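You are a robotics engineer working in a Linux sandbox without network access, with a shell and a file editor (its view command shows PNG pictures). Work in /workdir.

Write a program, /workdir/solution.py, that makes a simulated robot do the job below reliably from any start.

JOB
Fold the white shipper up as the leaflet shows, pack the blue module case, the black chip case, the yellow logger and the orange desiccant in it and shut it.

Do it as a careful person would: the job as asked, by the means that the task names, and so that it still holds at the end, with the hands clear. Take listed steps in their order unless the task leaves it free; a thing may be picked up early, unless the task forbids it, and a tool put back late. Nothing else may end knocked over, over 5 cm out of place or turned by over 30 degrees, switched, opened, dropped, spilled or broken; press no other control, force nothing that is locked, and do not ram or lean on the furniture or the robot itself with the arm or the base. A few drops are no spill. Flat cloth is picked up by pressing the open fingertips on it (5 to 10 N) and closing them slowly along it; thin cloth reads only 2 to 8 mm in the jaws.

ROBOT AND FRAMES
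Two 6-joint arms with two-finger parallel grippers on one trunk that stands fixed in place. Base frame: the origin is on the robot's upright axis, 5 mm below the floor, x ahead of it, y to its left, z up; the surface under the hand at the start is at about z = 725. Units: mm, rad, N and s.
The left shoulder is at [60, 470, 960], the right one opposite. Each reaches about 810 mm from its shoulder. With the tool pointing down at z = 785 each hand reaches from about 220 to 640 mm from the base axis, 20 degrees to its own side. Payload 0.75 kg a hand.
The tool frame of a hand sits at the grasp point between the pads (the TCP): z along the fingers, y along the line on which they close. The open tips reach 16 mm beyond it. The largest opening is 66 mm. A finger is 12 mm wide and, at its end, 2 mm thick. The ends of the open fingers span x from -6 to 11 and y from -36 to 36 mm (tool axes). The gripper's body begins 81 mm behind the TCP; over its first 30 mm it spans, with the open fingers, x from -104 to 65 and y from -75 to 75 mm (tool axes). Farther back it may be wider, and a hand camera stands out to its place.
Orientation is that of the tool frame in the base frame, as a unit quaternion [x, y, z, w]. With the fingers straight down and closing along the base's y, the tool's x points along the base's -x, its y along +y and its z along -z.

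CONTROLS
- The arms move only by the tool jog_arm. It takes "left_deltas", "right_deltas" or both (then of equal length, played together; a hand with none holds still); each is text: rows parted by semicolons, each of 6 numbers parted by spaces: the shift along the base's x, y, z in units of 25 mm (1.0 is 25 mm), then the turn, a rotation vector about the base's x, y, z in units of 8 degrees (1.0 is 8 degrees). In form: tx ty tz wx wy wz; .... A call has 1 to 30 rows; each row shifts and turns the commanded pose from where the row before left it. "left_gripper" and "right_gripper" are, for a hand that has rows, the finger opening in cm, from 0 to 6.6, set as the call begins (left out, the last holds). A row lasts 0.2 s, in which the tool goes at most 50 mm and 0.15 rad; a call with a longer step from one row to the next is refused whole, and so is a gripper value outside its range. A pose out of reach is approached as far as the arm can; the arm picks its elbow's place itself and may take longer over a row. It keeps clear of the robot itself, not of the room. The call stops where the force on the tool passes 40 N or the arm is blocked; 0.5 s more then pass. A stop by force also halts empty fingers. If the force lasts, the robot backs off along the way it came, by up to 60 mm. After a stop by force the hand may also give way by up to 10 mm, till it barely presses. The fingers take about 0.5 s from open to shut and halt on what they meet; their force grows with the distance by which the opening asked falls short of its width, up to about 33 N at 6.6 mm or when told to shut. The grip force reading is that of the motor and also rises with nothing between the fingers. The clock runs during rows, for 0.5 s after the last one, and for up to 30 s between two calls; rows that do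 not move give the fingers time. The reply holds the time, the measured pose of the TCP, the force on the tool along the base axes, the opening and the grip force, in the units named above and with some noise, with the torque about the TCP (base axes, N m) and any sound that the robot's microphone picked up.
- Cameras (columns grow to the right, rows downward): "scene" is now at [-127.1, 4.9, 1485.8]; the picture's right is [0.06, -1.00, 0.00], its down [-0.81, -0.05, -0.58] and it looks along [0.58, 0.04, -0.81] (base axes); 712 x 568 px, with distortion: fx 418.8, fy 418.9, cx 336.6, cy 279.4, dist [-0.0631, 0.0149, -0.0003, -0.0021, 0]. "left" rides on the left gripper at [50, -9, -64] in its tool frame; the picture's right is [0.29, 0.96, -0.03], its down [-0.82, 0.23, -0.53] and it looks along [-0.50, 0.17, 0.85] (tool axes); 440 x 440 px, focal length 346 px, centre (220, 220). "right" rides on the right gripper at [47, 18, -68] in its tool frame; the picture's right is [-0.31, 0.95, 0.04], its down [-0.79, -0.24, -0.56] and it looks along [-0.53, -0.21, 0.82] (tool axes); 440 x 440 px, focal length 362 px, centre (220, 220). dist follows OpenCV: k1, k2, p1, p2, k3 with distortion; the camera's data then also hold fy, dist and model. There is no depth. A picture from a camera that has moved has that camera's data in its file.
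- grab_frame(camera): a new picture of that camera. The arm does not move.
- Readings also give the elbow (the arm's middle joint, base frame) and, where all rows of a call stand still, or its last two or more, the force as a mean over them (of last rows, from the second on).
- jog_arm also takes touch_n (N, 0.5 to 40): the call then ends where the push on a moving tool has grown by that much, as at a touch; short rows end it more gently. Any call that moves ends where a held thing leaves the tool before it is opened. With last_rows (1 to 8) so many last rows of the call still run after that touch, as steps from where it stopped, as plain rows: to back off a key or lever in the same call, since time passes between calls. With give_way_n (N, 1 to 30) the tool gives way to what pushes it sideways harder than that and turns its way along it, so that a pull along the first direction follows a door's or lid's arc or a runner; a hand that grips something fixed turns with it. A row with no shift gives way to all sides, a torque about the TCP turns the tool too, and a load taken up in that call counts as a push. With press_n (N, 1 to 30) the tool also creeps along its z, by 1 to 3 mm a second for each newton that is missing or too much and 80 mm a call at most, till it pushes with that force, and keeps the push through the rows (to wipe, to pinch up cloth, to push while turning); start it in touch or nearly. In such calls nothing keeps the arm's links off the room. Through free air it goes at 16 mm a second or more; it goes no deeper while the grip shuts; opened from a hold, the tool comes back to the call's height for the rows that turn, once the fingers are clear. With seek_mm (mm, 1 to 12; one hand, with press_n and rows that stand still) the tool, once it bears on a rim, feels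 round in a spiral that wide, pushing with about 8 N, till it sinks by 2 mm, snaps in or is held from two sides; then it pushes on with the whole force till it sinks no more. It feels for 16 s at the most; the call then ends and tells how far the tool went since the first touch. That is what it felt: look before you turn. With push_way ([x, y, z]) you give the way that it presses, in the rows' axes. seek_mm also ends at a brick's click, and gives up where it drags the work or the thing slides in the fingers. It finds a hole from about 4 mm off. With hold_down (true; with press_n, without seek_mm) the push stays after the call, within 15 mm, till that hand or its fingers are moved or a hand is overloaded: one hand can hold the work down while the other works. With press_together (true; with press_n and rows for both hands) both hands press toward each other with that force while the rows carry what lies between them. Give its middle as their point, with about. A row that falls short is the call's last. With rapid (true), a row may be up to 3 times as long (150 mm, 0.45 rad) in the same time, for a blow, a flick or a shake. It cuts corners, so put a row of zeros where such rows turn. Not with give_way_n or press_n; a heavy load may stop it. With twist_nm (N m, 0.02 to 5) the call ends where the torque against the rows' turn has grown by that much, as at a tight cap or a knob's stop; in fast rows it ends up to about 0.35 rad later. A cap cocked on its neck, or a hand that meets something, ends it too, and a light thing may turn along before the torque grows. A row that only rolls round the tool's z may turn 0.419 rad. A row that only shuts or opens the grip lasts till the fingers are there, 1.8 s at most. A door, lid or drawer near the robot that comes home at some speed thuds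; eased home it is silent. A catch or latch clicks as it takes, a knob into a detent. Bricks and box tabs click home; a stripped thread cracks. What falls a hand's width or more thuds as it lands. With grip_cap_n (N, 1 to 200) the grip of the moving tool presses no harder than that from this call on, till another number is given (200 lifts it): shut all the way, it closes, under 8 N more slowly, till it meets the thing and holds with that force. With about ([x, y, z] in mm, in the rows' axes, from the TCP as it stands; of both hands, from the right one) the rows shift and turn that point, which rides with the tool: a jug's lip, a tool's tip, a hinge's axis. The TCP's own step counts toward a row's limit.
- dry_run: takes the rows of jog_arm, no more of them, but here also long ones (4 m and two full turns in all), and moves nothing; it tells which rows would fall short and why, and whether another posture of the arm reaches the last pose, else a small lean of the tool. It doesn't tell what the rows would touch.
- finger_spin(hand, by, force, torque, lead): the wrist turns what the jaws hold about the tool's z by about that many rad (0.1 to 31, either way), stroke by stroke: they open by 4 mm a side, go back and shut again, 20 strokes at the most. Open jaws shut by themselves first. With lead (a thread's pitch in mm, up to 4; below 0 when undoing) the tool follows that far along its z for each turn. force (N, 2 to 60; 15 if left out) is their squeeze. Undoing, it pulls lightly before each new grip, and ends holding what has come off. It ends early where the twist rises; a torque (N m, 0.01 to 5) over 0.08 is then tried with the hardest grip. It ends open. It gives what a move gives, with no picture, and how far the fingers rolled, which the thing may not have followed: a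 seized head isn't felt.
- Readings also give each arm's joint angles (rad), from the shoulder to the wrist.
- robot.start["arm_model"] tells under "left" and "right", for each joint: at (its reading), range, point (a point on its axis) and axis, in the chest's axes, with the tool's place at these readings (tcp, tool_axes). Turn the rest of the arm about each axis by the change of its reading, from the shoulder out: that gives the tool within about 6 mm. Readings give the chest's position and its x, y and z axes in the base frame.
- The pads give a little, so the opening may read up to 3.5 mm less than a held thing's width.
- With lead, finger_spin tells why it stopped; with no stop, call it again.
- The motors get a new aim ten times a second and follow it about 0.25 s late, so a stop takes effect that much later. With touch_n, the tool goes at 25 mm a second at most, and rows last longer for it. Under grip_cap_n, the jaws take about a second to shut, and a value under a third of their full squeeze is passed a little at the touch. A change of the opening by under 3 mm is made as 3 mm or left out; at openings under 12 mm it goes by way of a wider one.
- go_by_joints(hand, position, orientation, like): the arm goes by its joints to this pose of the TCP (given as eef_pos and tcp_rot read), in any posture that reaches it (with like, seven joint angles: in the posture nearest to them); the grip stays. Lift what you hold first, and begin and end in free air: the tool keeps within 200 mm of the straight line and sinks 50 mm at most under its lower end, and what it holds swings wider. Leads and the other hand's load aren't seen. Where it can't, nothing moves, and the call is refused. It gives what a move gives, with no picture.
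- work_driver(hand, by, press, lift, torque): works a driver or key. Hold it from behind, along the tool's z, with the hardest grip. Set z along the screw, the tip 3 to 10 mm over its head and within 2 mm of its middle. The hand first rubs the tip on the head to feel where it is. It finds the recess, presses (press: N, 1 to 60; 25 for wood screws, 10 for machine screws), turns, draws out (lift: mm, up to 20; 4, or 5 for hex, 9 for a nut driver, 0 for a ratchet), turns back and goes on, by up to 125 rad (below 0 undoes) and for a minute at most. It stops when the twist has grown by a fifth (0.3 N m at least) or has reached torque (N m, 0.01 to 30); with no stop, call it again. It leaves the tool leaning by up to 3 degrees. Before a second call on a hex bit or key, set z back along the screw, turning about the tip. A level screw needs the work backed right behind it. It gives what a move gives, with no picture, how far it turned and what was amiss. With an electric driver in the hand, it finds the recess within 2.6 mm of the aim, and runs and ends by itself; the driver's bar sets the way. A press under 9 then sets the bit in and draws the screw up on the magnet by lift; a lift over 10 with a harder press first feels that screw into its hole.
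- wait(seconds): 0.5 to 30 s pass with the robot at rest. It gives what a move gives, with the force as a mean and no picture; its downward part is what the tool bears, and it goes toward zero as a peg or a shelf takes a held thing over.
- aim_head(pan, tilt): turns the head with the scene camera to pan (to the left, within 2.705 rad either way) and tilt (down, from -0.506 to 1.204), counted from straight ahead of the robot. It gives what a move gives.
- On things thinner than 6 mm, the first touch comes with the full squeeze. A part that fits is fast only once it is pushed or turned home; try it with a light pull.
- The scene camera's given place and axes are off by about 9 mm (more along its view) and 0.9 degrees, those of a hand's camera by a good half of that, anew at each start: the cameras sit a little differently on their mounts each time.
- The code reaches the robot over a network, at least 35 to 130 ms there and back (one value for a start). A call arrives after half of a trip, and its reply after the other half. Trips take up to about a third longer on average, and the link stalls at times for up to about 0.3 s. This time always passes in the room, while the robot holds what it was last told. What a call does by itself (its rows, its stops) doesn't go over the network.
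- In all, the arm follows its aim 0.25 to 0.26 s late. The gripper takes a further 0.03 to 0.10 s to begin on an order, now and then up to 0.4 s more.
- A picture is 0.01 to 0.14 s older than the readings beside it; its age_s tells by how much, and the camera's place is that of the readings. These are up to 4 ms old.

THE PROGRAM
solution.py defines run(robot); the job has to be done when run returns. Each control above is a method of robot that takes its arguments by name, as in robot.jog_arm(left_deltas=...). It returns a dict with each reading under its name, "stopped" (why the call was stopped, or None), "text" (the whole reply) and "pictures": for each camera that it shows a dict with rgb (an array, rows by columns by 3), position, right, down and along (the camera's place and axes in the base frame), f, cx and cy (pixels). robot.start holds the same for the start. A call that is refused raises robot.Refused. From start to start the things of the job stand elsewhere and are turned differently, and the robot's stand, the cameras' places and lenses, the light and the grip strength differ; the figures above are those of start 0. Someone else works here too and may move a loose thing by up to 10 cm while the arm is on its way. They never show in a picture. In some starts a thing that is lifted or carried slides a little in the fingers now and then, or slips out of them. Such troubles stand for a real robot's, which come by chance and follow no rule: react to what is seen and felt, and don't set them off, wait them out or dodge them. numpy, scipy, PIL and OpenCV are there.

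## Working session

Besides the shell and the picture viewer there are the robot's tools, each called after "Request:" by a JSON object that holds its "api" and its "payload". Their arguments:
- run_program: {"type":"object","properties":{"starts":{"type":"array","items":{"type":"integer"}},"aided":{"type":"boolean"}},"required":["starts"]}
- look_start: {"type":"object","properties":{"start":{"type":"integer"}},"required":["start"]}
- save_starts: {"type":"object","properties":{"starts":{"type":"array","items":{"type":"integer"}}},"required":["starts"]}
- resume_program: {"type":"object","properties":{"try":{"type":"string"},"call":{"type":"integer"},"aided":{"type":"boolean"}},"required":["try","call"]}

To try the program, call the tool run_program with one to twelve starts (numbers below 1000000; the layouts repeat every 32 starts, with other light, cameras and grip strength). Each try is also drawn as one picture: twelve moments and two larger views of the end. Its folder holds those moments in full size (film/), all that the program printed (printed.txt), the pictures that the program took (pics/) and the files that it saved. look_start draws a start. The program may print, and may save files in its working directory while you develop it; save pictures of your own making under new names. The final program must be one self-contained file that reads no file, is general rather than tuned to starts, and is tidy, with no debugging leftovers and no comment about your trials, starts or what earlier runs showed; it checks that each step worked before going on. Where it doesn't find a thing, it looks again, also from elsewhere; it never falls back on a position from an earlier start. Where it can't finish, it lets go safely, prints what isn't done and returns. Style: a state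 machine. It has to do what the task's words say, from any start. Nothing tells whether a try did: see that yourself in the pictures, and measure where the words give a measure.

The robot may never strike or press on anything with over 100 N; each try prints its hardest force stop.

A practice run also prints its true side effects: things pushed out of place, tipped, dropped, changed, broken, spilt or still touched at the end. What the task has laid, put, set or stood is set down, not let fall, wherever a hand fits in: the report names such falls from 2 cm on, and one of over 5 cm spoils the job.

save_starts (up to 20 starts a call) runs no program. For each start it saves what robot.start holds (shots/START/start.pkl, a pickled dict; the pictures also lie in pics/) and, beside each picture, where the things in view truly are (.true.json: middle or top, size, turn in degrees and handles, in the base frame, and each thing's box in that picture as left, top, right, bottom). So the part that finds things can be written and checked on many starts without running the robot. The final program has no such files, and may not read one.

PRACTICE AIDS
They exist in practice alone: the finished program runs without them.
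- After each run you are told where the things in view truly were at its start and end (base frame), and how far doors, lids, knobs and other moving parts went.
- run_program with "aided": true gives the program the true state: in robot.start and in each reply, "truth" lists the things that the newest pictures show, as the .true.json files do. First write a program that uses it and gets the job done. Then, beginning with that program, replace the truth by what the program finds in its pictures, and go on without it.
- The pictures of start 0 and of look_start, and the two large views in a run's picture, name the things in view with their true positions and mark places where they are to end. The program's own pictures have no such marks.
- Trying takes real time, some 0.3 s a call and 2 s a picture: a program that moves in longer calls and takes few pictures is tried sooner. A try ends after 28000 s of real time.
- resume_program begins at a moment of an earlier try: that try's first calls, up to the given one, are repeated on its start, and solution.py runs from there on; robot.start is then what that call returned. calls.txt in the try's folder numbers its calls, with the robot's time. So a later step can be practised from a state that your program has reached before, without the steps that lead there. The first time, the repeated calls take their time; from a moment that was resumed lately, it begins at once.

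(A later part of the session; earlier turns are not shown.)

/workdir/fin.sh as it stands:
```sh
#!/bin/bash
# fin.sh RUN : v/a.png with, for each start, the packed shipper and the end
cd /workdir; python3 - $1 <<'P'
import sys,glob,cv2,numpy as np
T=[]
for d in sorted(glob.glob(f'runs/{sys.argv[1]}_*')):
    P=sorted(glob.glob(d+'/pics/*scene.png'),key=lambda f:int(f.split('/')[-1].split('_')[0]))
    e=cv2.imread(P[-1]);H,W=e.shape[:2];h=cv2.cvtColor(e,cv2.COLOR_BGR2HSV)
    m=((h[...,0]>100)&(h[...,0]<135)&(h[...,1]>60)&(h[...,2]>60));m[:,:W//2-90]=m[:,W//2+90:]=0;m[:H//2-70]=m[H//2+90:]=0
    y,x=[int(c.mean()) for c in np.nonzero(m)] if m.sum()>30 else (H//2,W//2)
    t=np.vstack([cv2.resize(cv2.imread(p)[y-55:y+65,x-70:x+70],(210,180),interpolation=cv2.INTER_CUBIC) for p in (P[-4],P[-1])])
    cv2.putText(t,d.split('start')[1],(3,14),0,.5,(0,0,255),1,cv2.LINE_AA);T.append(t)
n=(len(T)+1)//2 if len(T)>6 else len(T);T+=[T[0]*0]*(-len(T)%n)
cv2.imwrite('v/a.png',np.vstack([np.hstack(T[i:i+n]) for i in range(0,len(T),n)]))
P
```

Request:
{"api": "run_program", "payload": {"starts": [172,173,174,175,176,177,178,179,180,182,189,197]}}

```text
start 172: the program ran to its end; ended at 1702 s after 664 calls; force stops 0; side effects: none; picture: runs/131_start172/film.png
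truly, at the start (base frame, mm): white shipper middle [386.0, -87.0, 723.0], turned 19.0 degrees; blue module case middle [404.0, -423.0, 730.0], turned -102.0 degrees; white shipper inside top [385.0, -85.0, 724.0], turned 19.0 degrees; black chip case middle [314.0, -321.0, 730.0], turned 47.0 degrees; yellow logger middle [530.0, 392.0, 730.0], turned -131.0 degrees; orange desiccant middle [366.0, 418.0, 731.0], turned -43.0 degrees; white shipper left side middle [267.0, -129.0, 723.0], turned to 0.0 degrees (shut 90.0, open 0.0); white shipper left front ear middle [304.0, -235.0, 723.0], turned to -0.0 degrees (shut 90.0, open 0.0); white shipper front wall middle [423.0, -192.0, 723.0], turned to -0.0 degrees (shut 90.0, open 0.0); white shipper lid middle [314.0, 118.0, 723.0], turned to 0.0 degrees (shut 90.0, open 0.0); white shipper wall top middle [432.0, -218.0, 723.0], turned to -0.0 degrees (shut 90.0, open 0.0); white shipper left back ear middle [231.0, -24.0, 723.0], turned to 0.0 degrees (shut 90.0, open 0.0); white shipper back wall middle [349.0, 18.0, 723.0], turned to -0.0 degrees (shut 90.0, open 0.0); white shipper right lid wing middle [422.0, 159.0, 723.0], turned to 0.0 degrees (shut 90.0, open 0.0); white shipper lid flap middle [280.0, 214.0, 723.0], turned to 0.0 degrees (shut 90.0, open 0.0); white shipper inner wall middle [441.0, -244.0, 723.0], turned to -0.0 degrees (shut 90.0, open 0.0)
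truly, at the end (base frame, mm): yellow logger middle [423.0, 31.0, 733.0], turned 3.0 degrees
truly, parts that move: white shipper left side turns from 90 (shut) to 0 (open) degrees: 0 at the start, 0 to 146.1 on the way, 89.6 at the end; white shipper left front ear turns from 90 (shut) to 0 (open) degrees: -0 at the start, -27.7 to 136.9 on the way, 89.6 at the end; white shipper front wall turns from 90 (shut) to 0 (open) degrees: -0 at the start, -0.1 to 93.7 on the way, 90.6 at the end; white shipper lid turns from 90 (shut) to 0 (open) degrees: 0 at the start, -20.2 to 94.2 on the way, 94.2 at the end; white shipper wall top turns from 90 (shut) to 0 (open) degrees: -0 at the start, -0.5 to 91.7 on the way, 91.4 at the end; white shipper left back ear turns from 90 (shut) to 0 (open) degrees: 0 at the start, -27.7 to 148.2 on the way, 89.5 at the end; white shipper back wall turns from 90 (shut) to 0 (open) degrees: -0 at the start, -0.6 to 90.5 on the way, 88.1 at the end; white shipper right lid wing turns from 90 (shut) to 0 (open) degrees: 0 at the start, 0 to 153.9 on the way, 91.7 at the end
back_wall: flap will not come up

start 173: the program ran to its end; ended at 1375 s after 558 calls; force stops 0; side effects: none; picture: runs/131_start173/film.png
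truly, at the start (base frame, mm): white shipper middle [426.0, -8.0, 718.0], turned 14.0 degrees; blue module case middle [607.0, 329.0, 726.0], turned 115.0 degrees; white shipper inside top [426.0, -6.0, 720.0], turned 14.0 degrees; black chip case middle [533.0, -327.0, 725.0], turned 43.0 degrees; yellow logger middle [341.0, 376.0, 726.0], turned 55.0 degrees; orange desiccant middle [339.0, -272.0, 727.0], turned -123.0 degrees; white shipper lid middle [374.0, 203.0, 718.0], turned to 0.0 degrees (shut 90.0, open 0.0); white shipper left front ear middle [331.0, -147.0, 718.0], turned to -0.0 degrees (shut 90.0, open 0.0); white shipper back wall middle [399.0, 100.0, 718.0], turned to -0.0 degrees (shut 90.0, open 0.0); white shipper left side middle [304.0, -38.0, 718.0], turned to 0.0 degrees (shut 90.0, open 0.0); white shipper left lid wing middle [261.0, 178.0, 718.0], turned to 0.0 degrees (shut 90.0, open 0.0); white shipper lid flap middle [349.0, 302.0, 718.0], turned to 0.0 degrees (shut 90.0, open 0.0); white shipper right lid wing middle [486.0, 234.0, 718.0], turned to 0.0 degrees (shut 90.0, open 0.0); white shipper front wall middle [453.0, -116.0, 718.0], turned to -0.0 degrees (shut 90.0, open 0.0); white shipper wall top middle [460.0, -143.0, 718.0], turned to -0.0 degrees (shut 90.0, open 0.0); white shipper left back ear middle [277.0, 69.0, 718.0], turned to 0.0 degrees (shut 90.0, open 0.0)
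truly, at the end (base frame, mm): yellow logger middle [352.0, -26.0, 729.0], turned 178.0 degrees
truly, parts that move: white shipper lid turns from 90 (shut) to 0 (open) degrees: 0 at the start, -8.5 to 94.1 on the way, 94.1 at the end; white shipper left front ear turns from 90 (shut) to 0 (open) degrees: -0 at the start, -28.7 to 133.7 on the way, 89.6 at the end; white shipper back wall turns from 90 (shut) to 0 (open) degrees: -0 at the start, -0.3 to 90.5 on the way, 87.5 at the end; white shipper left side turns from 90 (shut) to 0 (open) degrees: 0 at the start, 0 to 147 on the way, 89.6 at the end; white shipper left lid wing turns from 90 (shut) to 0 (open) degrees: 0 at the start, 0 to 151 on the way, 90 at the end; white shipper lid flap turns from 90 (shut) to 0 (open) degrees: 0 at the start, -18.6 to 122.2 on the way, 85.7 at the end; white shipper right lid wing turns from 90 (shut) to 0 (open) degrees: 0 at the start, 0 to 148.6 on the way, 88.5 at the end; white shipper front wall turns from 90 (shut) to 0 (open) degrees: -0 at the start, -0.3 to 92.5 on the way, 89.4 at the end

start 174: the program ran to its end; ended at 1406 s after 591 calls; force stops 0; side effects: none; picture: runs/131_start174/film.png
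truly, at the start (base frame, mm): white shipper middle [447.0, -83.0, 726.0], turned 26.0 degrees; blue module case middle [550.0, -419.0, 733.0], turned 175.0 degrees; white shipper inside top [446.0, -82.0, 727.0], turned 26.0 degrees; black chip case middle [404.0, -373.0, 733.0], turned -85.0 degrees; yellow logger middle [511.0, 321.0, 733.0], turned 140.0 degrees; orange desiccant middle [378.0, 335.0, 734.0], turned -44.0 degrees; white shipper lid middle [351.0, 111.0, 726.0], turned to -0.0 degrees (shut 90.0, open 0.0); white shipper back wall middle [398.0, 16.0, 726.0], turned to -0.0 degrees (shut 90.0, open 0.0); white shipper right lid wing middle [453.0, 166.0, 726.0], turned to 0.0 degrees (shut 90.0, open 0.0); white shipper right back ear middle [511.0, 72.0, 726.0], turned to 0.0 degrees (shut 90.0, open 0.0); white shipper lid flap middle [305.0, 202.0, 726.0], turned to 0.0 degrees (shut 90.0, open 0.0); white shipper left lid wing middle [245.0, 62.0, 726.0], turned to 0.0 degrees (shut 90.0, open 0.0); white shipper left front ear middle [384.0, -240.0, 726.0], turned to -0.0 degrees (shut 90.0, open 0.0); white shipper left back ear middle [285.0, -40.0, 726.0], turned to 0.0 degrees (shut 90.0, open 0.0); white shipper left side middle [334.0, -140.0, 726.0], turned to 0.0 degrees (shut 90.0, open 0.0); white shipper right side middle [560.0, -27.0, 726.0], turned to 0.0 degrees (shut 90.0, open 0.0)
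truly, at the end (base frame, mm): yellow logger middle [422.0, 19.0, 736.0], turned 1.0 degrees
truly, parts that move: white shipper lid turns from 90 (shut) to 0 (open) degrees: -0 at the start, -8.8 to 94.6 on the way, 94.6 at the end; white shipper back wall turns from 90 (shut) to 0 (open) degrees: -0 at the start, -1 to 90.5 on the way, 87.6 at the end; white shipper right lid wing turns from 90 (shut) to 0 (open) degrees: 0 at the start, 0 to 161.7 on the way, 96.4 at the end; white shipper right back ear turns from 90 (shut) to 0 (open) degrees: 0 at the start, -26.6 to 148.1 on the way, 89.4 at the end; white shipper lid flap turns from 90 (shut) to 0 (open) degrees: 0 at the start, -19.5 to 121.8 on the way, 85.1 at the end; white shipper left lid wing turns from 90 (shut) to 0 (open) degrees: 0 at the start, 0 to 152.5 on the way, 91.1 at the end; white shipper left front ear turns from 90 (shut) to 0 (open) degrees: -0 at the start, -27.9 to 131.5 on the way, 89.6 at the end; white shipper left back ear turns from 90 (shut) to 0 (open) degrees: 0 at the start, -27.9 to 147.8 on the way, 89.4 at the end
sides: the right hand does not reach that far

start 175: the program ran to its end; ended at 1331 s after 541 calls; force stops 0; side effects: none; picture: runs/131_start175/film.png
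truly, at the start (base frame, mm): white shipper middle [403.0, -52.0, 713.0], turned 22.0 degrees; blue module case middle [353.0, -425.0, 720.0], turned 161.0 degrees; white shipper inside top [402.0, -51.0, 714.0], turned 22.0 degrees; black chip case middle [371.0, -297.0, 720.0], turned 68.0 degrees; yellow logger middle [465.0, 301.0, 720.0], turned 39.0 degrees; orange desiccant middle [393.0, 429.0, 720.0], turned 62.0 degrees; white shipper right lid wing middle [429.0, 195.0, 713.0], turned to 0.0 degrees (shut 90.0, open 0.0); white shipper lid middle [322.0, 149.0, 713.0], turned to 0.0 degrees (shut 90.0, open 0.0); white shipper back wall middle [362.0, 51.0, 713.0], turned to -0.0 degrees (shut 90.0, open 0.0); white shipper right back ear middle [479.0, 97.0, 713.0], turned to 0.0 degrees (shut 90.0, open 0.0); white shipper front wall middle [444.0, -156.0, 713.0], turned to -0.0 degrees (shut 90.0, open 0.0); white shipper wall top middle [455.0, -182.0, 713.0], turned to -0.0 degrees (shut 90.0, open 0.0); white shipper left front ear middle [328.0, -204.0, 713.0], turned to -0.0 degrees (shut 90.0, open 0.0); white shipper lid flap middle [284.0, 243.0, 713.0], turned to 0.0 degrees (shut 90.0, open 0.0); white shipper inner wall middle [465.0, -207.0, 713.0], turned to -0.0 degrees (shut 90.0, open 0.0); white shipper left side middle [286.0, -99.0, 713.0], turned to 0.0 degrees (shut 90.0, open 0.0)
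truly, at the end (base frame, mm): yellow logger middle [427.0, 28.0, 723.0], turned 3.0 degrees
truly, parts that move: white shipper right lid wing turns from 90 (shut) to 0 (open) degrees: 0 at the start, 0 to 149 on the way, 88.8 at the end; white shipper lid turns from 90 (shut) to 0 (open) degrees: 0 at the start, -13.2 to 93.4 on the way, 93.3 at the end; white shipper back wall turns from 90 (shut) to 0 (open) degrees: -0 at the start, -0.1 to 90.5 on the way, 87.4 at the end; white shipper right back ear turns from 90 (shut) to 0 (open) degrees: 0 at the start, -9.7 to 150.4 on the way, 89.4 at the end; white shipper front wall turns from 90 (shut) to 0 (open) degrees: -0 at the start, -0.3 to 93.2 on the way, 89.4 at the end; white shipper wall top turns from 90 (shut) to 0 (open) degrees: -0 at the start, -0.4 to 91.7 on the way, 91.3 at the end; white shipper left front ear turns from 90 (shut) to 0 (open) degrees: -0 at the start, -28.3 to 132.4 on the way, 89.6 at the end; white shipper lid flap turns from 90 (shut) to 0 (open) degrees: 0 at the start, -16.9 to 122.4 on the way, 86.4 at the end

start 176: the program ran to its end; ended at 1387 s after 568 calls; force stops 0; side effects: none; picture: runs/131_start176/film.png
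truly, at the start (base frame, mm): white shipper middle [418.0, -44.0, 715.0], turned 1.0 degrees; blue module case middle [599.0, -349.0, 722.0], turned 96.0 degrees; white shipper inside top [418.0, -42.0, 717.0], turned 1.0 degrees; black chip case middle [382.0, -385.0, 722.0], turned -168.0 degrees; yellow logger middle [469.0, 516.0, 723.0], turned 123.0 degrees; orange desiccant middle [279.0, 424.0, 723.0], turned 115.0 degrees; white shipper left lid wing middle [299.0, 175.0, 715.0], turned to 0.0 degrees (shut 90.0, open 0.0); white shipper lid middle [415.0, 174.0, 715.0], turned to 0.0 degrees (shut 90.0, open 0.0); white shipper lid flap middle [414.0, 275.0, 715.0], turned to 0.0 degrees (shut 90.0, open 0.0); white shipper back wall middle [417.0, 68.0, 715.0], turned to -0.0 degrees (shut 90.0, open 0.0); white shipper left back ear middle [291.0, 65.0, 715.0], turned to 0.0 degrees (shut 90.0, open 0.0); white shipper right lid wing middle [531.0, 178.0, 715.0], turned to 0.0 degrees (shut 90.0, open 0.0); white shipper left front ear middle [293.0, -158.0, 715.0], turned to -0.0 degrees (shut 90.0, open 0.0); white shipper left side middle [292.0, -45.0, 715.0], turned to 0.0 degrees (shut 90.0, open 0.0); white shipper front wall middle [419.0, -155.0, 715.0], turned to -0.0 degrees (shut 90.0, open 0.0); white shipper wall top middle [420.0, -183.0, 715.0], turned to -0.0 degrees (shut 90.0, open 0.0)
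truly, at the end (base frame, mm): yellow logger middle [433.0, 28.0, 726.0], turned 0.0 degrees
truly, parts that move: white shipper left lid wing turns from 90 (shut) to 0 (open) degrees: 0 at the start, 0 to 151.2 on the way, 90.2 at the end; white shipper lid turns from 90 (shut) to 0 (open) degrees: 0 at the start, -16 to 92.3 on the way, 92 at the end; white shipper lid flap turns from 90 (shut) to 0 (open) degrees: 0 at the start, -17.4 to 120.9 on the way, 87.5 at the end; white shipper back wall turns from 90 (shut) to 0 (open) degrees: -0 at the start, -0.1 to 90.5 on the way, 87.4 at the end; white shipper left back ear turns from 90 (shut) to 0 (open) degrees: 0 at the start, -62.3 to 148.1 on the way, 89.4 at the end; white shipper right lid wing turns from 90 (shut) to 0 (open) degrees: 0 at the start, -0.2 to 151.6 on the way, 90.5 at the end; white shipper left front ear turns from 90 (shut) to 0 (open) degrees: -0 at the start, -62.4 to 138.1 on the way, 89.6 at the end; white shipper left side turns from 90 (shut) to 0 (open) degrees: 0 at the start, 0 to 155.7 on the way, 89.7 at the end
ears: the left hand does not reach that far

start 177: the program ran to its end; ended at 1596 s after 651 calls; force stops 0; side effects: none; picture: runs/131_start177/film.png
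truly, at the start (base frame, mm): white shipper middle [423.0, -8.0, 712.0], turned -3.0 degrees; blue module case middle [681.0, -298.0, 720.0], turned -11.0 degrees; white shipper inside top [424.0, -6.0, 714.0], turned -3.0 degrees; black chip case middle [409.0, 381.0, 720.0], turned 117.0 degrees; yellow logger middle [619.0, 363.0, 721.0], turned -29.0 degrees; orange desiccant middle [530.0, -361.0, 721.0], turned 20.0 degrees; white shipper left back ear middle [304.0, 110.0, 712.0], turned to 0.0 degrees (shut 90.0, open 0.0); white shipper left lid wing middle [320.0, 219.0, 712.0], turned to 0.0 degrees (shut 90.0, open 0.0); white shipper back wall middle [429.0, 104.0, 712.0], turned to -0.0 degrees (shut 90.0, open 0.0); white shipper left front ear middle [292.0, -113.0, 712.0], turned to -0.0 degrees (shut 90.0, open 0.0); white shipper lid middle [435.0, 209.0, 712.0], turned to 0.0 degrees (shut 90.0, open 0.0); white shipper wall top middle [416.0, -146.0, 712.0], turned to -0.0 degrees (shut 90.0, open 0.0); white shipper left side middle [297.0, -1.0, 712.0], turned to 0.0 degrees (shut 90.0, open 0.0); white shipper inner wall middle [414.0, -174.0, 712.0], turned to -0.0 degrees (shut 90.0, open 0.0); white shipper front wall middle [417.0, -119.0, 712.0], turned to -0.0 degrees (shut 90.0, open 0.0); white shipper lid flap middle [441.0, 311.0, 712.0], turned to 0.0 degrees (shut 90.0, open 0.0)
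truly, at the end (base frame, mm): yellow logger middle [351.0, 27.0, 724.0], turned -2.0 degrees
truly, parts that move: white shipper left back ear turns from 90 (shut) to 0 (open) degrees: 0 at the start, -34.9 to 151 on the way, 89.6 at the end; white shipper left lid wing turns from 90 (shut) to 0 (open) degrees: 0 at the start, -0.3 to 153.4 on the way, 91.6 at the end; white shipper back wall turns from 90 (shut) to 0 (open) degrees: -0 at the start, -0.3 to 90.5 on the way, 87.6 at the end; white shipper left front ear turns from 90 (shut) to 0 (open) degrees: -0 at the start, -35 to 134.5 on the way, 89.6 at the end; white shipper lid turns from 90 (shut) to 0 (open) degrees: 0 at the start, -14.3 to 94.6 on the way, 94.6 at the end; white shipper wall top turns from 90 (shut) to 0 (open) degrees: -0 at the start, -0.5 to 91.2 on the way, 89.9 at the end; white shipper left side turns from 90 (shut) to 0 (open) degrees: 0 at the start, 0 to 148.4 on the way, 89.9 at the end; white shipper inner wall turns from 90 (shut) to 0 (open) degrees: -0 at the start, -0 to 117.2 on the way, 89.3 at the end
pack: the yellow logger is not in the jaws
pack: the yellow logger is not in the jaws

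start 178: the program ran to its end; ended at 1497 s after 615 calls; force stops 0; side effects: none; picture: runs/131_start178/film.png
truly, at the start (base frame, mm): white shipper middle [418.0, -39.0, 729.0], turned 19.0 degrees; blue module case middle [283.0, -306.0, 737.0], turned -154.0 degrees; white shipper inside top [418.0, -37.0, 731.0], turned 19.0 degrees; black chip case middle [374.0, 347.0, 737.0], turned 28.0 degrees; yellow logger middle [580.0, -325.0, 737.0], turned 108.0 degrees; orange desiccant middle [272.0, 447.0, 738.0], turned -30.0 degrees; white shipper lid middle [349.0, 167.0, 729.0], turned to 0.0 degrees (shut 90.0, open 0.0); white shipper back wall middle [383.0, 66.0, 729.0], turned to -0.0 degrees (shut 90.0, open 0.0); white shipper right lid wing middle [458.0, 207.0, 729.0], turned to 0.0 degrees (shut 90.0, open 0.0); white shipper right back ear middle [503.0, 106.0, 729.0], turned to 0.0 degrees (shut 90.0, open 0.0); white shipper left front ear middle [335.0, -186.0, 729.0], turned to -0.0 degrees (shut 90.0, open 0.0); white shipper lid flap middle [317.0, 263.0, 729.0], turned to 0.0 degrees (shut 90.0, open 0.0); white shipper wall top middle [462.0, -171.0, 729.0], turned to -0.0 degrees (shut 90.0, open 0.0); white shipper left lid wing middle [238.0, 133.0, 729.0], turned to 0.0 degrees (shut 90.0, open 0.0); white shipper front wall middle [454.0, -145.0, 729.0], turned to -0.0 degrees (shut 90.0, open 0.0); white shipper inner wall middle [471.0, -197.0, 729.0], turned to -0.0 degrees (shut 90.0, open 0.0)
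truly, at the end (base frame, mm): black chip case middle [438.0, 35.0, 740.0], turned -1.0 degrees
truly, parts that move: white shipper lid turns from 90 (shut) to 0 (open) degrees: 0 at the start, -13.9 to 94.7 on the way, 94.5 at the end; white shipper back wall turns from 90 (shut) to 0 (open) degrees: -0 at the start, -0.8 to 90.5 on the way, 87.6 at the end; white shipper right lid wing turns from 90 (shut) to 0 (open) degrees: 0 at the start, 0 to 158.8 on the way, 94.3 at the end; white shipper right back ear turns from 90 (shut) to 0 (open) degrees: 0 at the start, -10.6 to 151.1 on the way, 89.4 at the end; white shipper left front ear turns from 90 (shut) to 0 (open) degrees: -0 at the start, -32.5 to 135.6 on the way, 89.6 at the end; white shipper lid flap turns from 90 (shut) to 0 (open) degrees: 0 at the start, -17.1 to 120.6 on the way, 85.2 at the end; white shipper wall top turns from 90 (shut) to 0 (open) degrees: -0 at the start, -1.1 to 90.5 on the way, 89.1 at the end; white shipper left lid wing turns from 90 (shut) to 0 (open) degrees: 0 at the start, -0.2 to 151.6 on the way, 90 at the end

start 179: the program ran to its end; ended at 1623 s after 652 calls; force stops 1, the hardest at 45 N; side effects: none; picture: runs/131_start179/film.png
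truly, at the start (base frame, mm): white shipper middle [402.0, -101.0, 724.0], turned 33.0 degrees; blue module case middle [503.0, 401.0, 731.0], turned 47.0 degrees; white shipper inside top [401.0, -100.0, 726.0], turned 33.0 degrees; black chip case middle [357.0, -420.0, 732.0], turned -60.0 degrees; yellow logger middle [524.0, -431.0, 731.0], turned -144.0 degrees; orange desiccant middle [459.0, 273.0, 731.0], turned 66.0 degrees; white shipper back wall middle [341.0, -8.0, 724.0], turned to -0.0 degrees (shut 90.0, open 0.0); white shipper lid middle [282.0, 80.0, 724.0], turned to -0.0 degrees (shut 90.0, open 0.0); white shipper right lid wing middle [378.0, 147.0, 724.0], turned to 0.0 degrees (shut 90.0, open 0.0); white shipper right back ear middle [446.0, 61.0, 724.0], turned to 0.0 degrees (shut 90.0, open 0.0); white shipper lid flap middle [227.0, 165.0, 724.0], turned to 0.0 degrees (shut 90.0, open 0.0); white shipper left lid wing middle [184.0, 19.0, 724.0], turned to 0.0 degrees (shut 90.0, open 0.0); white shipper left back ear middle [236.0, -78.0, 724.0], turned to 0.0 degrees (shut 90.0, open 0.0); white shipper right side middle [507.0, -32.0, 724.0], turned to 0.0 degrees (shut 90.0, open 0.0); white shipper left side middle [297.0, -170.0, 724.0], turned to 0.0 degrees (shut 90.0, open 0.0); white shipper left front ear middle [359.0, -264.0, 724.0], turned to -0.0 degrees (shut 90.0, open 0.0)
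truly, at the end (base frame, mm): orange desiccant middle [330.0, 21.0, 734.0], turned 95.0 degrees
truly, parts that move: white shipper back wall turns from 90 (shut) to 0 (open) degrees: -0 at the start, -0.5 to 90.5 on the way, 87.9 at the end; white shipper lid turns from 90 (shut) to 0 (open) degrees: -0 at the start, -9.6 to 94.1 on the way, 93.6 at the end; white shipper right lid wing turns from 90 (shut) to 0 (open) degrees: 0 at the start, 0 to 151.4 on the way, 90.2 at the end; white shipper right back ear turns from 90 (shut) to 0 (open) degrees: 0 at the start, -19.7 to 161.9 on the way, 92.7 at the end; white shipper lid flap turns from 90 (shut) to 0 (open) degrees: 0 at the start, -17.4 to 121 on the way, 86.1 at the end; white shipper left lid wing turns from 90 (shut) to 0 (open) degrees: 0 at the start, 0 to 150.3 on the way, 89.9 at the end; white shipper left back ear turns from 90 (shut) to 0 (open) degrees: 0 at the start, -28.5 to 145.6 on the way, 89.4 at the end; white shipper right side turns from 90 (shut) to 0 (open) degrees: 0 at the start, 0 to 143.2 on the way, 89.7 at the end
lock: stopped in row 1 (right hand): the force on the tool passed its limit at 45 N (the readings are from after the stop); the commanded pose is now the measured one

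start 180: the program ran to its end; ended at 1489 s after 618 calls; force stops 0; side effects: none; picture: runs/131_start180/film.png
truly, at the start (base frame, mm): white shipper middle [424.0, -19.0, 712.0], turned 8.0 degrees; blue module case middle [649.0, 293.0, 719.0], turned -102.0 degrees; white shipper inside top [424.0, -17.0, 713.0], turned 8.0 degrees; black chip case middle [427.0, -299.0, 720.0], turned -152.0 degrees; yellow logger middle [415.0, -417.0, 719.0], turned 128.0 degrees; orange desiccant middle [564.0, 474.0, 720.0], turned -30.0 degrees; white shipper left back ear middle [284.0, 73.0, 712.0], turned to 0.0 degrees (shut 90.0, open 0.0); white shipper wall top middle [444.0, -157.0, 712.0], turned to -0.0 degrees (shut 90.0, open 0.0); white shipper left front ear middle [315.0, -148.0, 712.0], turned to -0.0 degrees (shut 90.0, open 0.0); white shipper inner wall middle [447.0, -184.0, 712.0], turned to -0.0 degrees (shut 90.0, open 0.0); white shipper front wall middle [440.0, -129.0, 712.0], turned to -0.0 degrees (shut 90.0, open 0.0); white shipper back wall middle [409.0, 91.0, 712.0], turned to -0.0 degrees (shut 90.0, open 0.0); white shipper left lid wing middle [279.0, 183.0, 712.0], turned to 0.0 degrees (shut 90.0, open 0.0); white shipper lid middle [394.0, 196.0, 712.0], turned to 0.0 degrees (shut 90.0, open 0.0); white shipper left side middle [299.0, -37.0, 712.0], turned to 0.0 degrees (shut 90.0, open 0.0); white shipper lid flap middle [380.0, 297.0, 712.0], turned to 0.0 degrees (shut 90.0, open 0.0)
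truly, at the end (base frame, mm): orange desiccant middle [325.0, 30.0, 723.0], turned 1.0 degrees
truly, parts that move: white shipper left back ear turns from 90 (shut) to 0 (open) degrees: 0 at the start, -69.1 to 146.8 on the way, 89.4 at the end; white shipper wall top turns from 90 (shut) to 0 (open) degrees: -0 at the start, -1.2 to 91.9 on the way, 91.7 at the end; white shipper left front ear turns from 90 (shut) to 0 (open) degrees: -0 at the start, -69.2 to 137.2 on the way, 89.6 at the end; white shipper inner wall turns from 90 (shut) to 0 (open) degrees: -0 at the start, -0 to 111.2 on the way, 87.5 at the end; white shipper front wall turns from 90 (shut) to 0 (open) degrees: -0 at the start, -0 to 93.1 on the way, 89.4 at the end; white shipper back wall turns from 90 (shut) to 0 (open) degrees: -0 at the start, -0.3 to 90.5 on the way, 87.6 at the end; white shipper left lid wing turns from 90 (shut) to 0 (open) degrees: 0 at the start, 0 to 148.7 on the way, 88.6 at the end; white shipper lid turns from 90 (shut) to 0 (open) degrees: 0 at the start, -10.7 to 94.4 on the way, 94.4 at the end
ears: the left hand does not reach that far
pack: the blue module case is not in the jaws

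start 182: the program ran to its end; ended at 1294 s after 516 calls; force stops 0; side effects: none; picture: runs/131_start182/film.png
truly, at the start (base frame, mm): white shipper middle [434.0, 6.0, 714.0], turned 1.0 degrees; blue module case middle [434.0, -275.0, 721.0], turned -175.0 degrees; white shipper inside top [434.0, 8.0, 715.0], turned 1.0 degrees; black chip case middle [538.0, 377.0, 721.0], turned 21.0 degrees; yellow logger middle [424.0, -370.0, 721.0], turned 70.0 degrees; orange desiccant middle [252.0, 133.0, 722.0], turned -121.0 degrees; white shipper back wall middle [433.0, 117.0, 714.0], turned to -0.0 degrees (shut 90.0, open 0.0); white shipper lid middle [431.0, 223.0, 714.0], turned to 0.0 degrees (shut 90.0, open 0.0); white shipper left back ear middle [307.0, 115.0, 714.0], turned to 0.0 degrees (shut 90.0, open 0.0); white shipper left lid wing middle [315.0, 225.0, 714.0], turned to 0.0 degrees (shut 90.0, open 0.0); white shipper left side middle [308.0, 4.0, 714.0], turned to 0.0 degrees (shut 90.0, open 0.0); white shipper left front ear middle [309.0, -108.0, 714.0], turned to -0.0 degrees (shut 90.0, open 0.0); white shipper right back ear middle [559.0, 118.0, 714.0], turned to 0.0 degrees (shut 90.0, open 0.0); white shipper right lid wing middle [547.0, 228.0, 714.0], turned to 0.0 degrees (shut 90.0, open 0.0); white shipper lid flap middle [430.0, 325.0, 714.0], turned to 0.0 degrees (shut 90.0, open 0.0); white shipper wall top middle [436.0, -133.0, 714.0], turned to -0.0 degrees (shut 90.0, open 0.0)
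truly, at the end (base frame, mm): black chip case middle [446.0, 26.0, 724.0], turned -178.0 degrees
truly, parts that move: white shipper back wall turns from 90 (shut) to 0 (open) degrees: -0 at the start, -0 to 90.5 on the way, 87.5 at the end; white shipper lid turns from 90 (shut) to 0 (open) degrees: 0 at the start, -26.9 to 94.1 on the way, 94.1 at the end; white shipper left back ear turns from 90 (shut) to 0 (open) degrees: 0 at the start, -34 to 146.8 on the way, 89.4 at the end; white shipper left lid wing turns from 90 (shut) to 0 (open) degrees: 0 at the start, 0 to 148.6 on the way, 88.5 at the end; white shipper left side turns from 90 (shut) to 0 (open) degrees: 0 at the start, 0 to 148.1 on the way, 89.6 at the end; white shipper left front ear turns from 90 (shut) to 0 (open) degrees: -0 at the start, -34 to 133.7 on the way, 89.6 at the end; white shipper right back ear turns from 90 (shut) to 0 (open) degrees: 0 at the start, -23.5 to 149.7 on the way, 89.4 at the end; white shipper right lid wing turns from 90 (shut) to 0 (open) degrees: 0 at the start, 0 to 155.1 on the way, 92.6 at the end

start 189: the program ran to its end; ended at 1314 s after 539 calls; force stops 0; side effects: none; picture: runs/131_start189/film.png
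truly, at the start (base frame, mm): white shipper middle [366.0, -42.0, 730.0], turned 36.0 degrees; blue module case middle [474.0, 363.0, 737.0], turned 166.0 degrees; white shipper inside top [365.0, -41.0, 732.0], turned 36.0 degrees; black chip case middle [536.0, -277.0, 738.0], turned 38.0 degrees; yellow logger middle [450.0, -350.0, 738.0], turned 145.0 degrees; orange desiccant middle [280.0, 401.0, 738.0], turned 120.0 degrees; white shipper left side middle [263.0, -116.0, 730.0], turned to 0.0 degrees (shut 90.0, open 0.0); white shipper left front ear middle [330.0, -207.0, 730.0], turned to -0.0 degrees (shut 90.0, open 0.0); white shipper front wall middle [431.0, -132.0, 730.0], turned to -0.0 degrees (shut 90.0, open 0.0); white shipper wall top middle [447.0, -155.0, 730.0], turned to -0.0 degrees (shut 90.0, open 0.0); white shipper inner wall middle [463.0, -177.0, 730.0], turned to -0.0 degrees (shut 90.0, open 0.0); white shipper back wall middle [300.0, 48.0, 730.0], turned to -0.0 degrees (shut 90.0, open 0.0); white shipper right lid wing middle [330.0, 204.0, 730.0], turned to 0.0 degrees (shut 90.0, open 0.0); white shipper lid middle [238.0, 134.0, 730.0], turned to -0.0 degrees (shut 90.0, open 0.0); white shipper right back ear middle [403.0, 121.0, 730.0], turned to 0.0 degrees (shut 90.0, open 0.0); white shipper right side middle [468.0, 32.0, 730.0], turned to 0.0 degrees (shut 90.0, open 0.0)
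truly, at the end (base frame, mm): orange desiccant middle [332.0, 31.0, 741.0], turned 150.0 degrees
truly, parts that move: white shipper left side turns from 90 (shut) to 0 (open) degrees: 0 at the start, 0 to 145.9 on the way, 89.6 at the end; white shipper left front ear turns from 90 (shut) to 0 (open) degrees: -0 at the start, -27.4 to 132 on the way, 89.6 at the end; white shipper front wall turns from 90 (shut) to 0 (open) degrees: -0 at the start, -0.2 to 93.2 on the way, 89.4 at the end; white shipper wall top turns from 90 (shut) to 0 (open) degrees: -0 at the start, -0.5 to 91.7 on the way, 91.5 at the end; white shipper inner wall turns from 90 (shut) to 0 (open) degrees: -0 at the start, -0 to 111.4 on the way, 87.7 at the end; white shipper back wall turns from 90 (shut) to 0 (open) degrees: -0 at the start, -0.4 to 90.5 on the way, 87.6 at the end; white shipper right lid wing turns from 90 (shut) to 0 (open) degrees: 0 at the start, 0 to 152.1 on the way, 89.8 at the end; white shipper lid turns from 90 (shut) to 0 (open) degrees: -0 at the start, -24.9 to 94.7 on the way, 94.7 at the end

start 197: the program ran to its end; ended at 1520 s after 607 calls; force stops 0; side effects: none; picture: runs/131_start197/film.png
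truly, at the start (base frame, mm): white shipper middle [448.0, -92.0, 726.0], turned 33.0 degrees; blue module case middle [337.0, 446.0, 734.0], turned -40.0 degrees; white shipper inside top [447.0, -91.0, 728.0], turned 33.0 degrees; black chip case middle [534.0, 261.0, 733.0], turned 125.0 degrees; yellow logger middle [494.0, -440.0, 734.0], turned -24.0 degrees; orange desiccant middle [401.0, -312.0, 735.0], turned -64.0 degrees; white shipper lid middle [331.0, 91.0, 726.0], turned to -0.0 degrees (shut 90.0, open 0.0); white shipper back wall middle [388.0, 2.0, 726.0], turned to -0.0 degrees (shut 90.0, open 0.0); white shipper lid flap middle [276.0, 176.0, 726.0], turned to 0.0 degrees (shut 90.0, open 0.0); white shipper right lid wing middle [427.0, 156.0, 726.0], turned to 0.0 degrees (shut 90.0, open 0.0); white shipper left lid wing middle [231.0, 31.0, 726.0], turned to 0.0 degrees (shut 90.0, open 0.0); white shipper right back ear middle [494.0, 69.0, 726.0], turned to 0.0 degrees (shut 90.0, open 0.0); white shipper left back ear middle [282.0, -67.0, 726.0], turned to 0.0 degrees (shut 90.0, open 0.0); white shipper left side middle [342.0, -160.0, 726.0], turned to 0.0 degrees (shut 90.0, open 0.0); white shipper left front ear middle [403.0, -255.0, 726.0], turned to -0.0 degrees (shut 90.0, open 0.0); white shipper right side middle [554.0, -24.0, 726.0], turned to 0.0 degrees (shut 90.0, open 0.0)
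truly, at the end (base frame, mm): black chip case middle [347.0, -26.0, 736.0], turned 179.0 degrees
truly, parts that move: white shipper lid turns from 90 (shut) to 0 (open) degrees: -0 at the start, -13.3 to 93.5 on the way, 93.5 at the end; white shipper back wall turns from 90 (shut) to 0 (open) degrees: -0 at the start, -0.2 to 90.5 on the way, 87.5 at the end; white shipper lid flap turns from 90 (shut) to 0 (open) degrees: 0 at the start, -16 to 122.6 on the way, 86.2 at the end; white shipper right lid wing turns from 90 (shut) to 0 (open) degrees: 0 at the start, -0.4 to 149 on the way, 88.1 at the end; white shipper left lid wing turns from 90 (shut) to 0 (open) degrees: 0 at the start, 0 to 149.7 on the way, 88.5 at the end; white shipper right back ear turns from 90 (shut) to 0 (open) degrees: 0 at the start, -1.2 to 150.4 on the way, 89.4 at the end; white shipper left back ear turns from 90 (shut) to 0 (open) degrees: 0 at the start, -39.6 to 144.7 on the way, 89.4 at the end; white shipper left side turns from 90 (shut) to 0 (open) degrees: 0 at the start, 0 to 149.4 on the way, 89.7 at the end
```

```bash
cd /workdir; cmp prog.py solution.py && echo same; sed -i 's/y-55:y+65,x-70:x+70/y-60:y+80,x-80:x+80/' fin.sh; ./fin.sh 131
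```

```text
same
```

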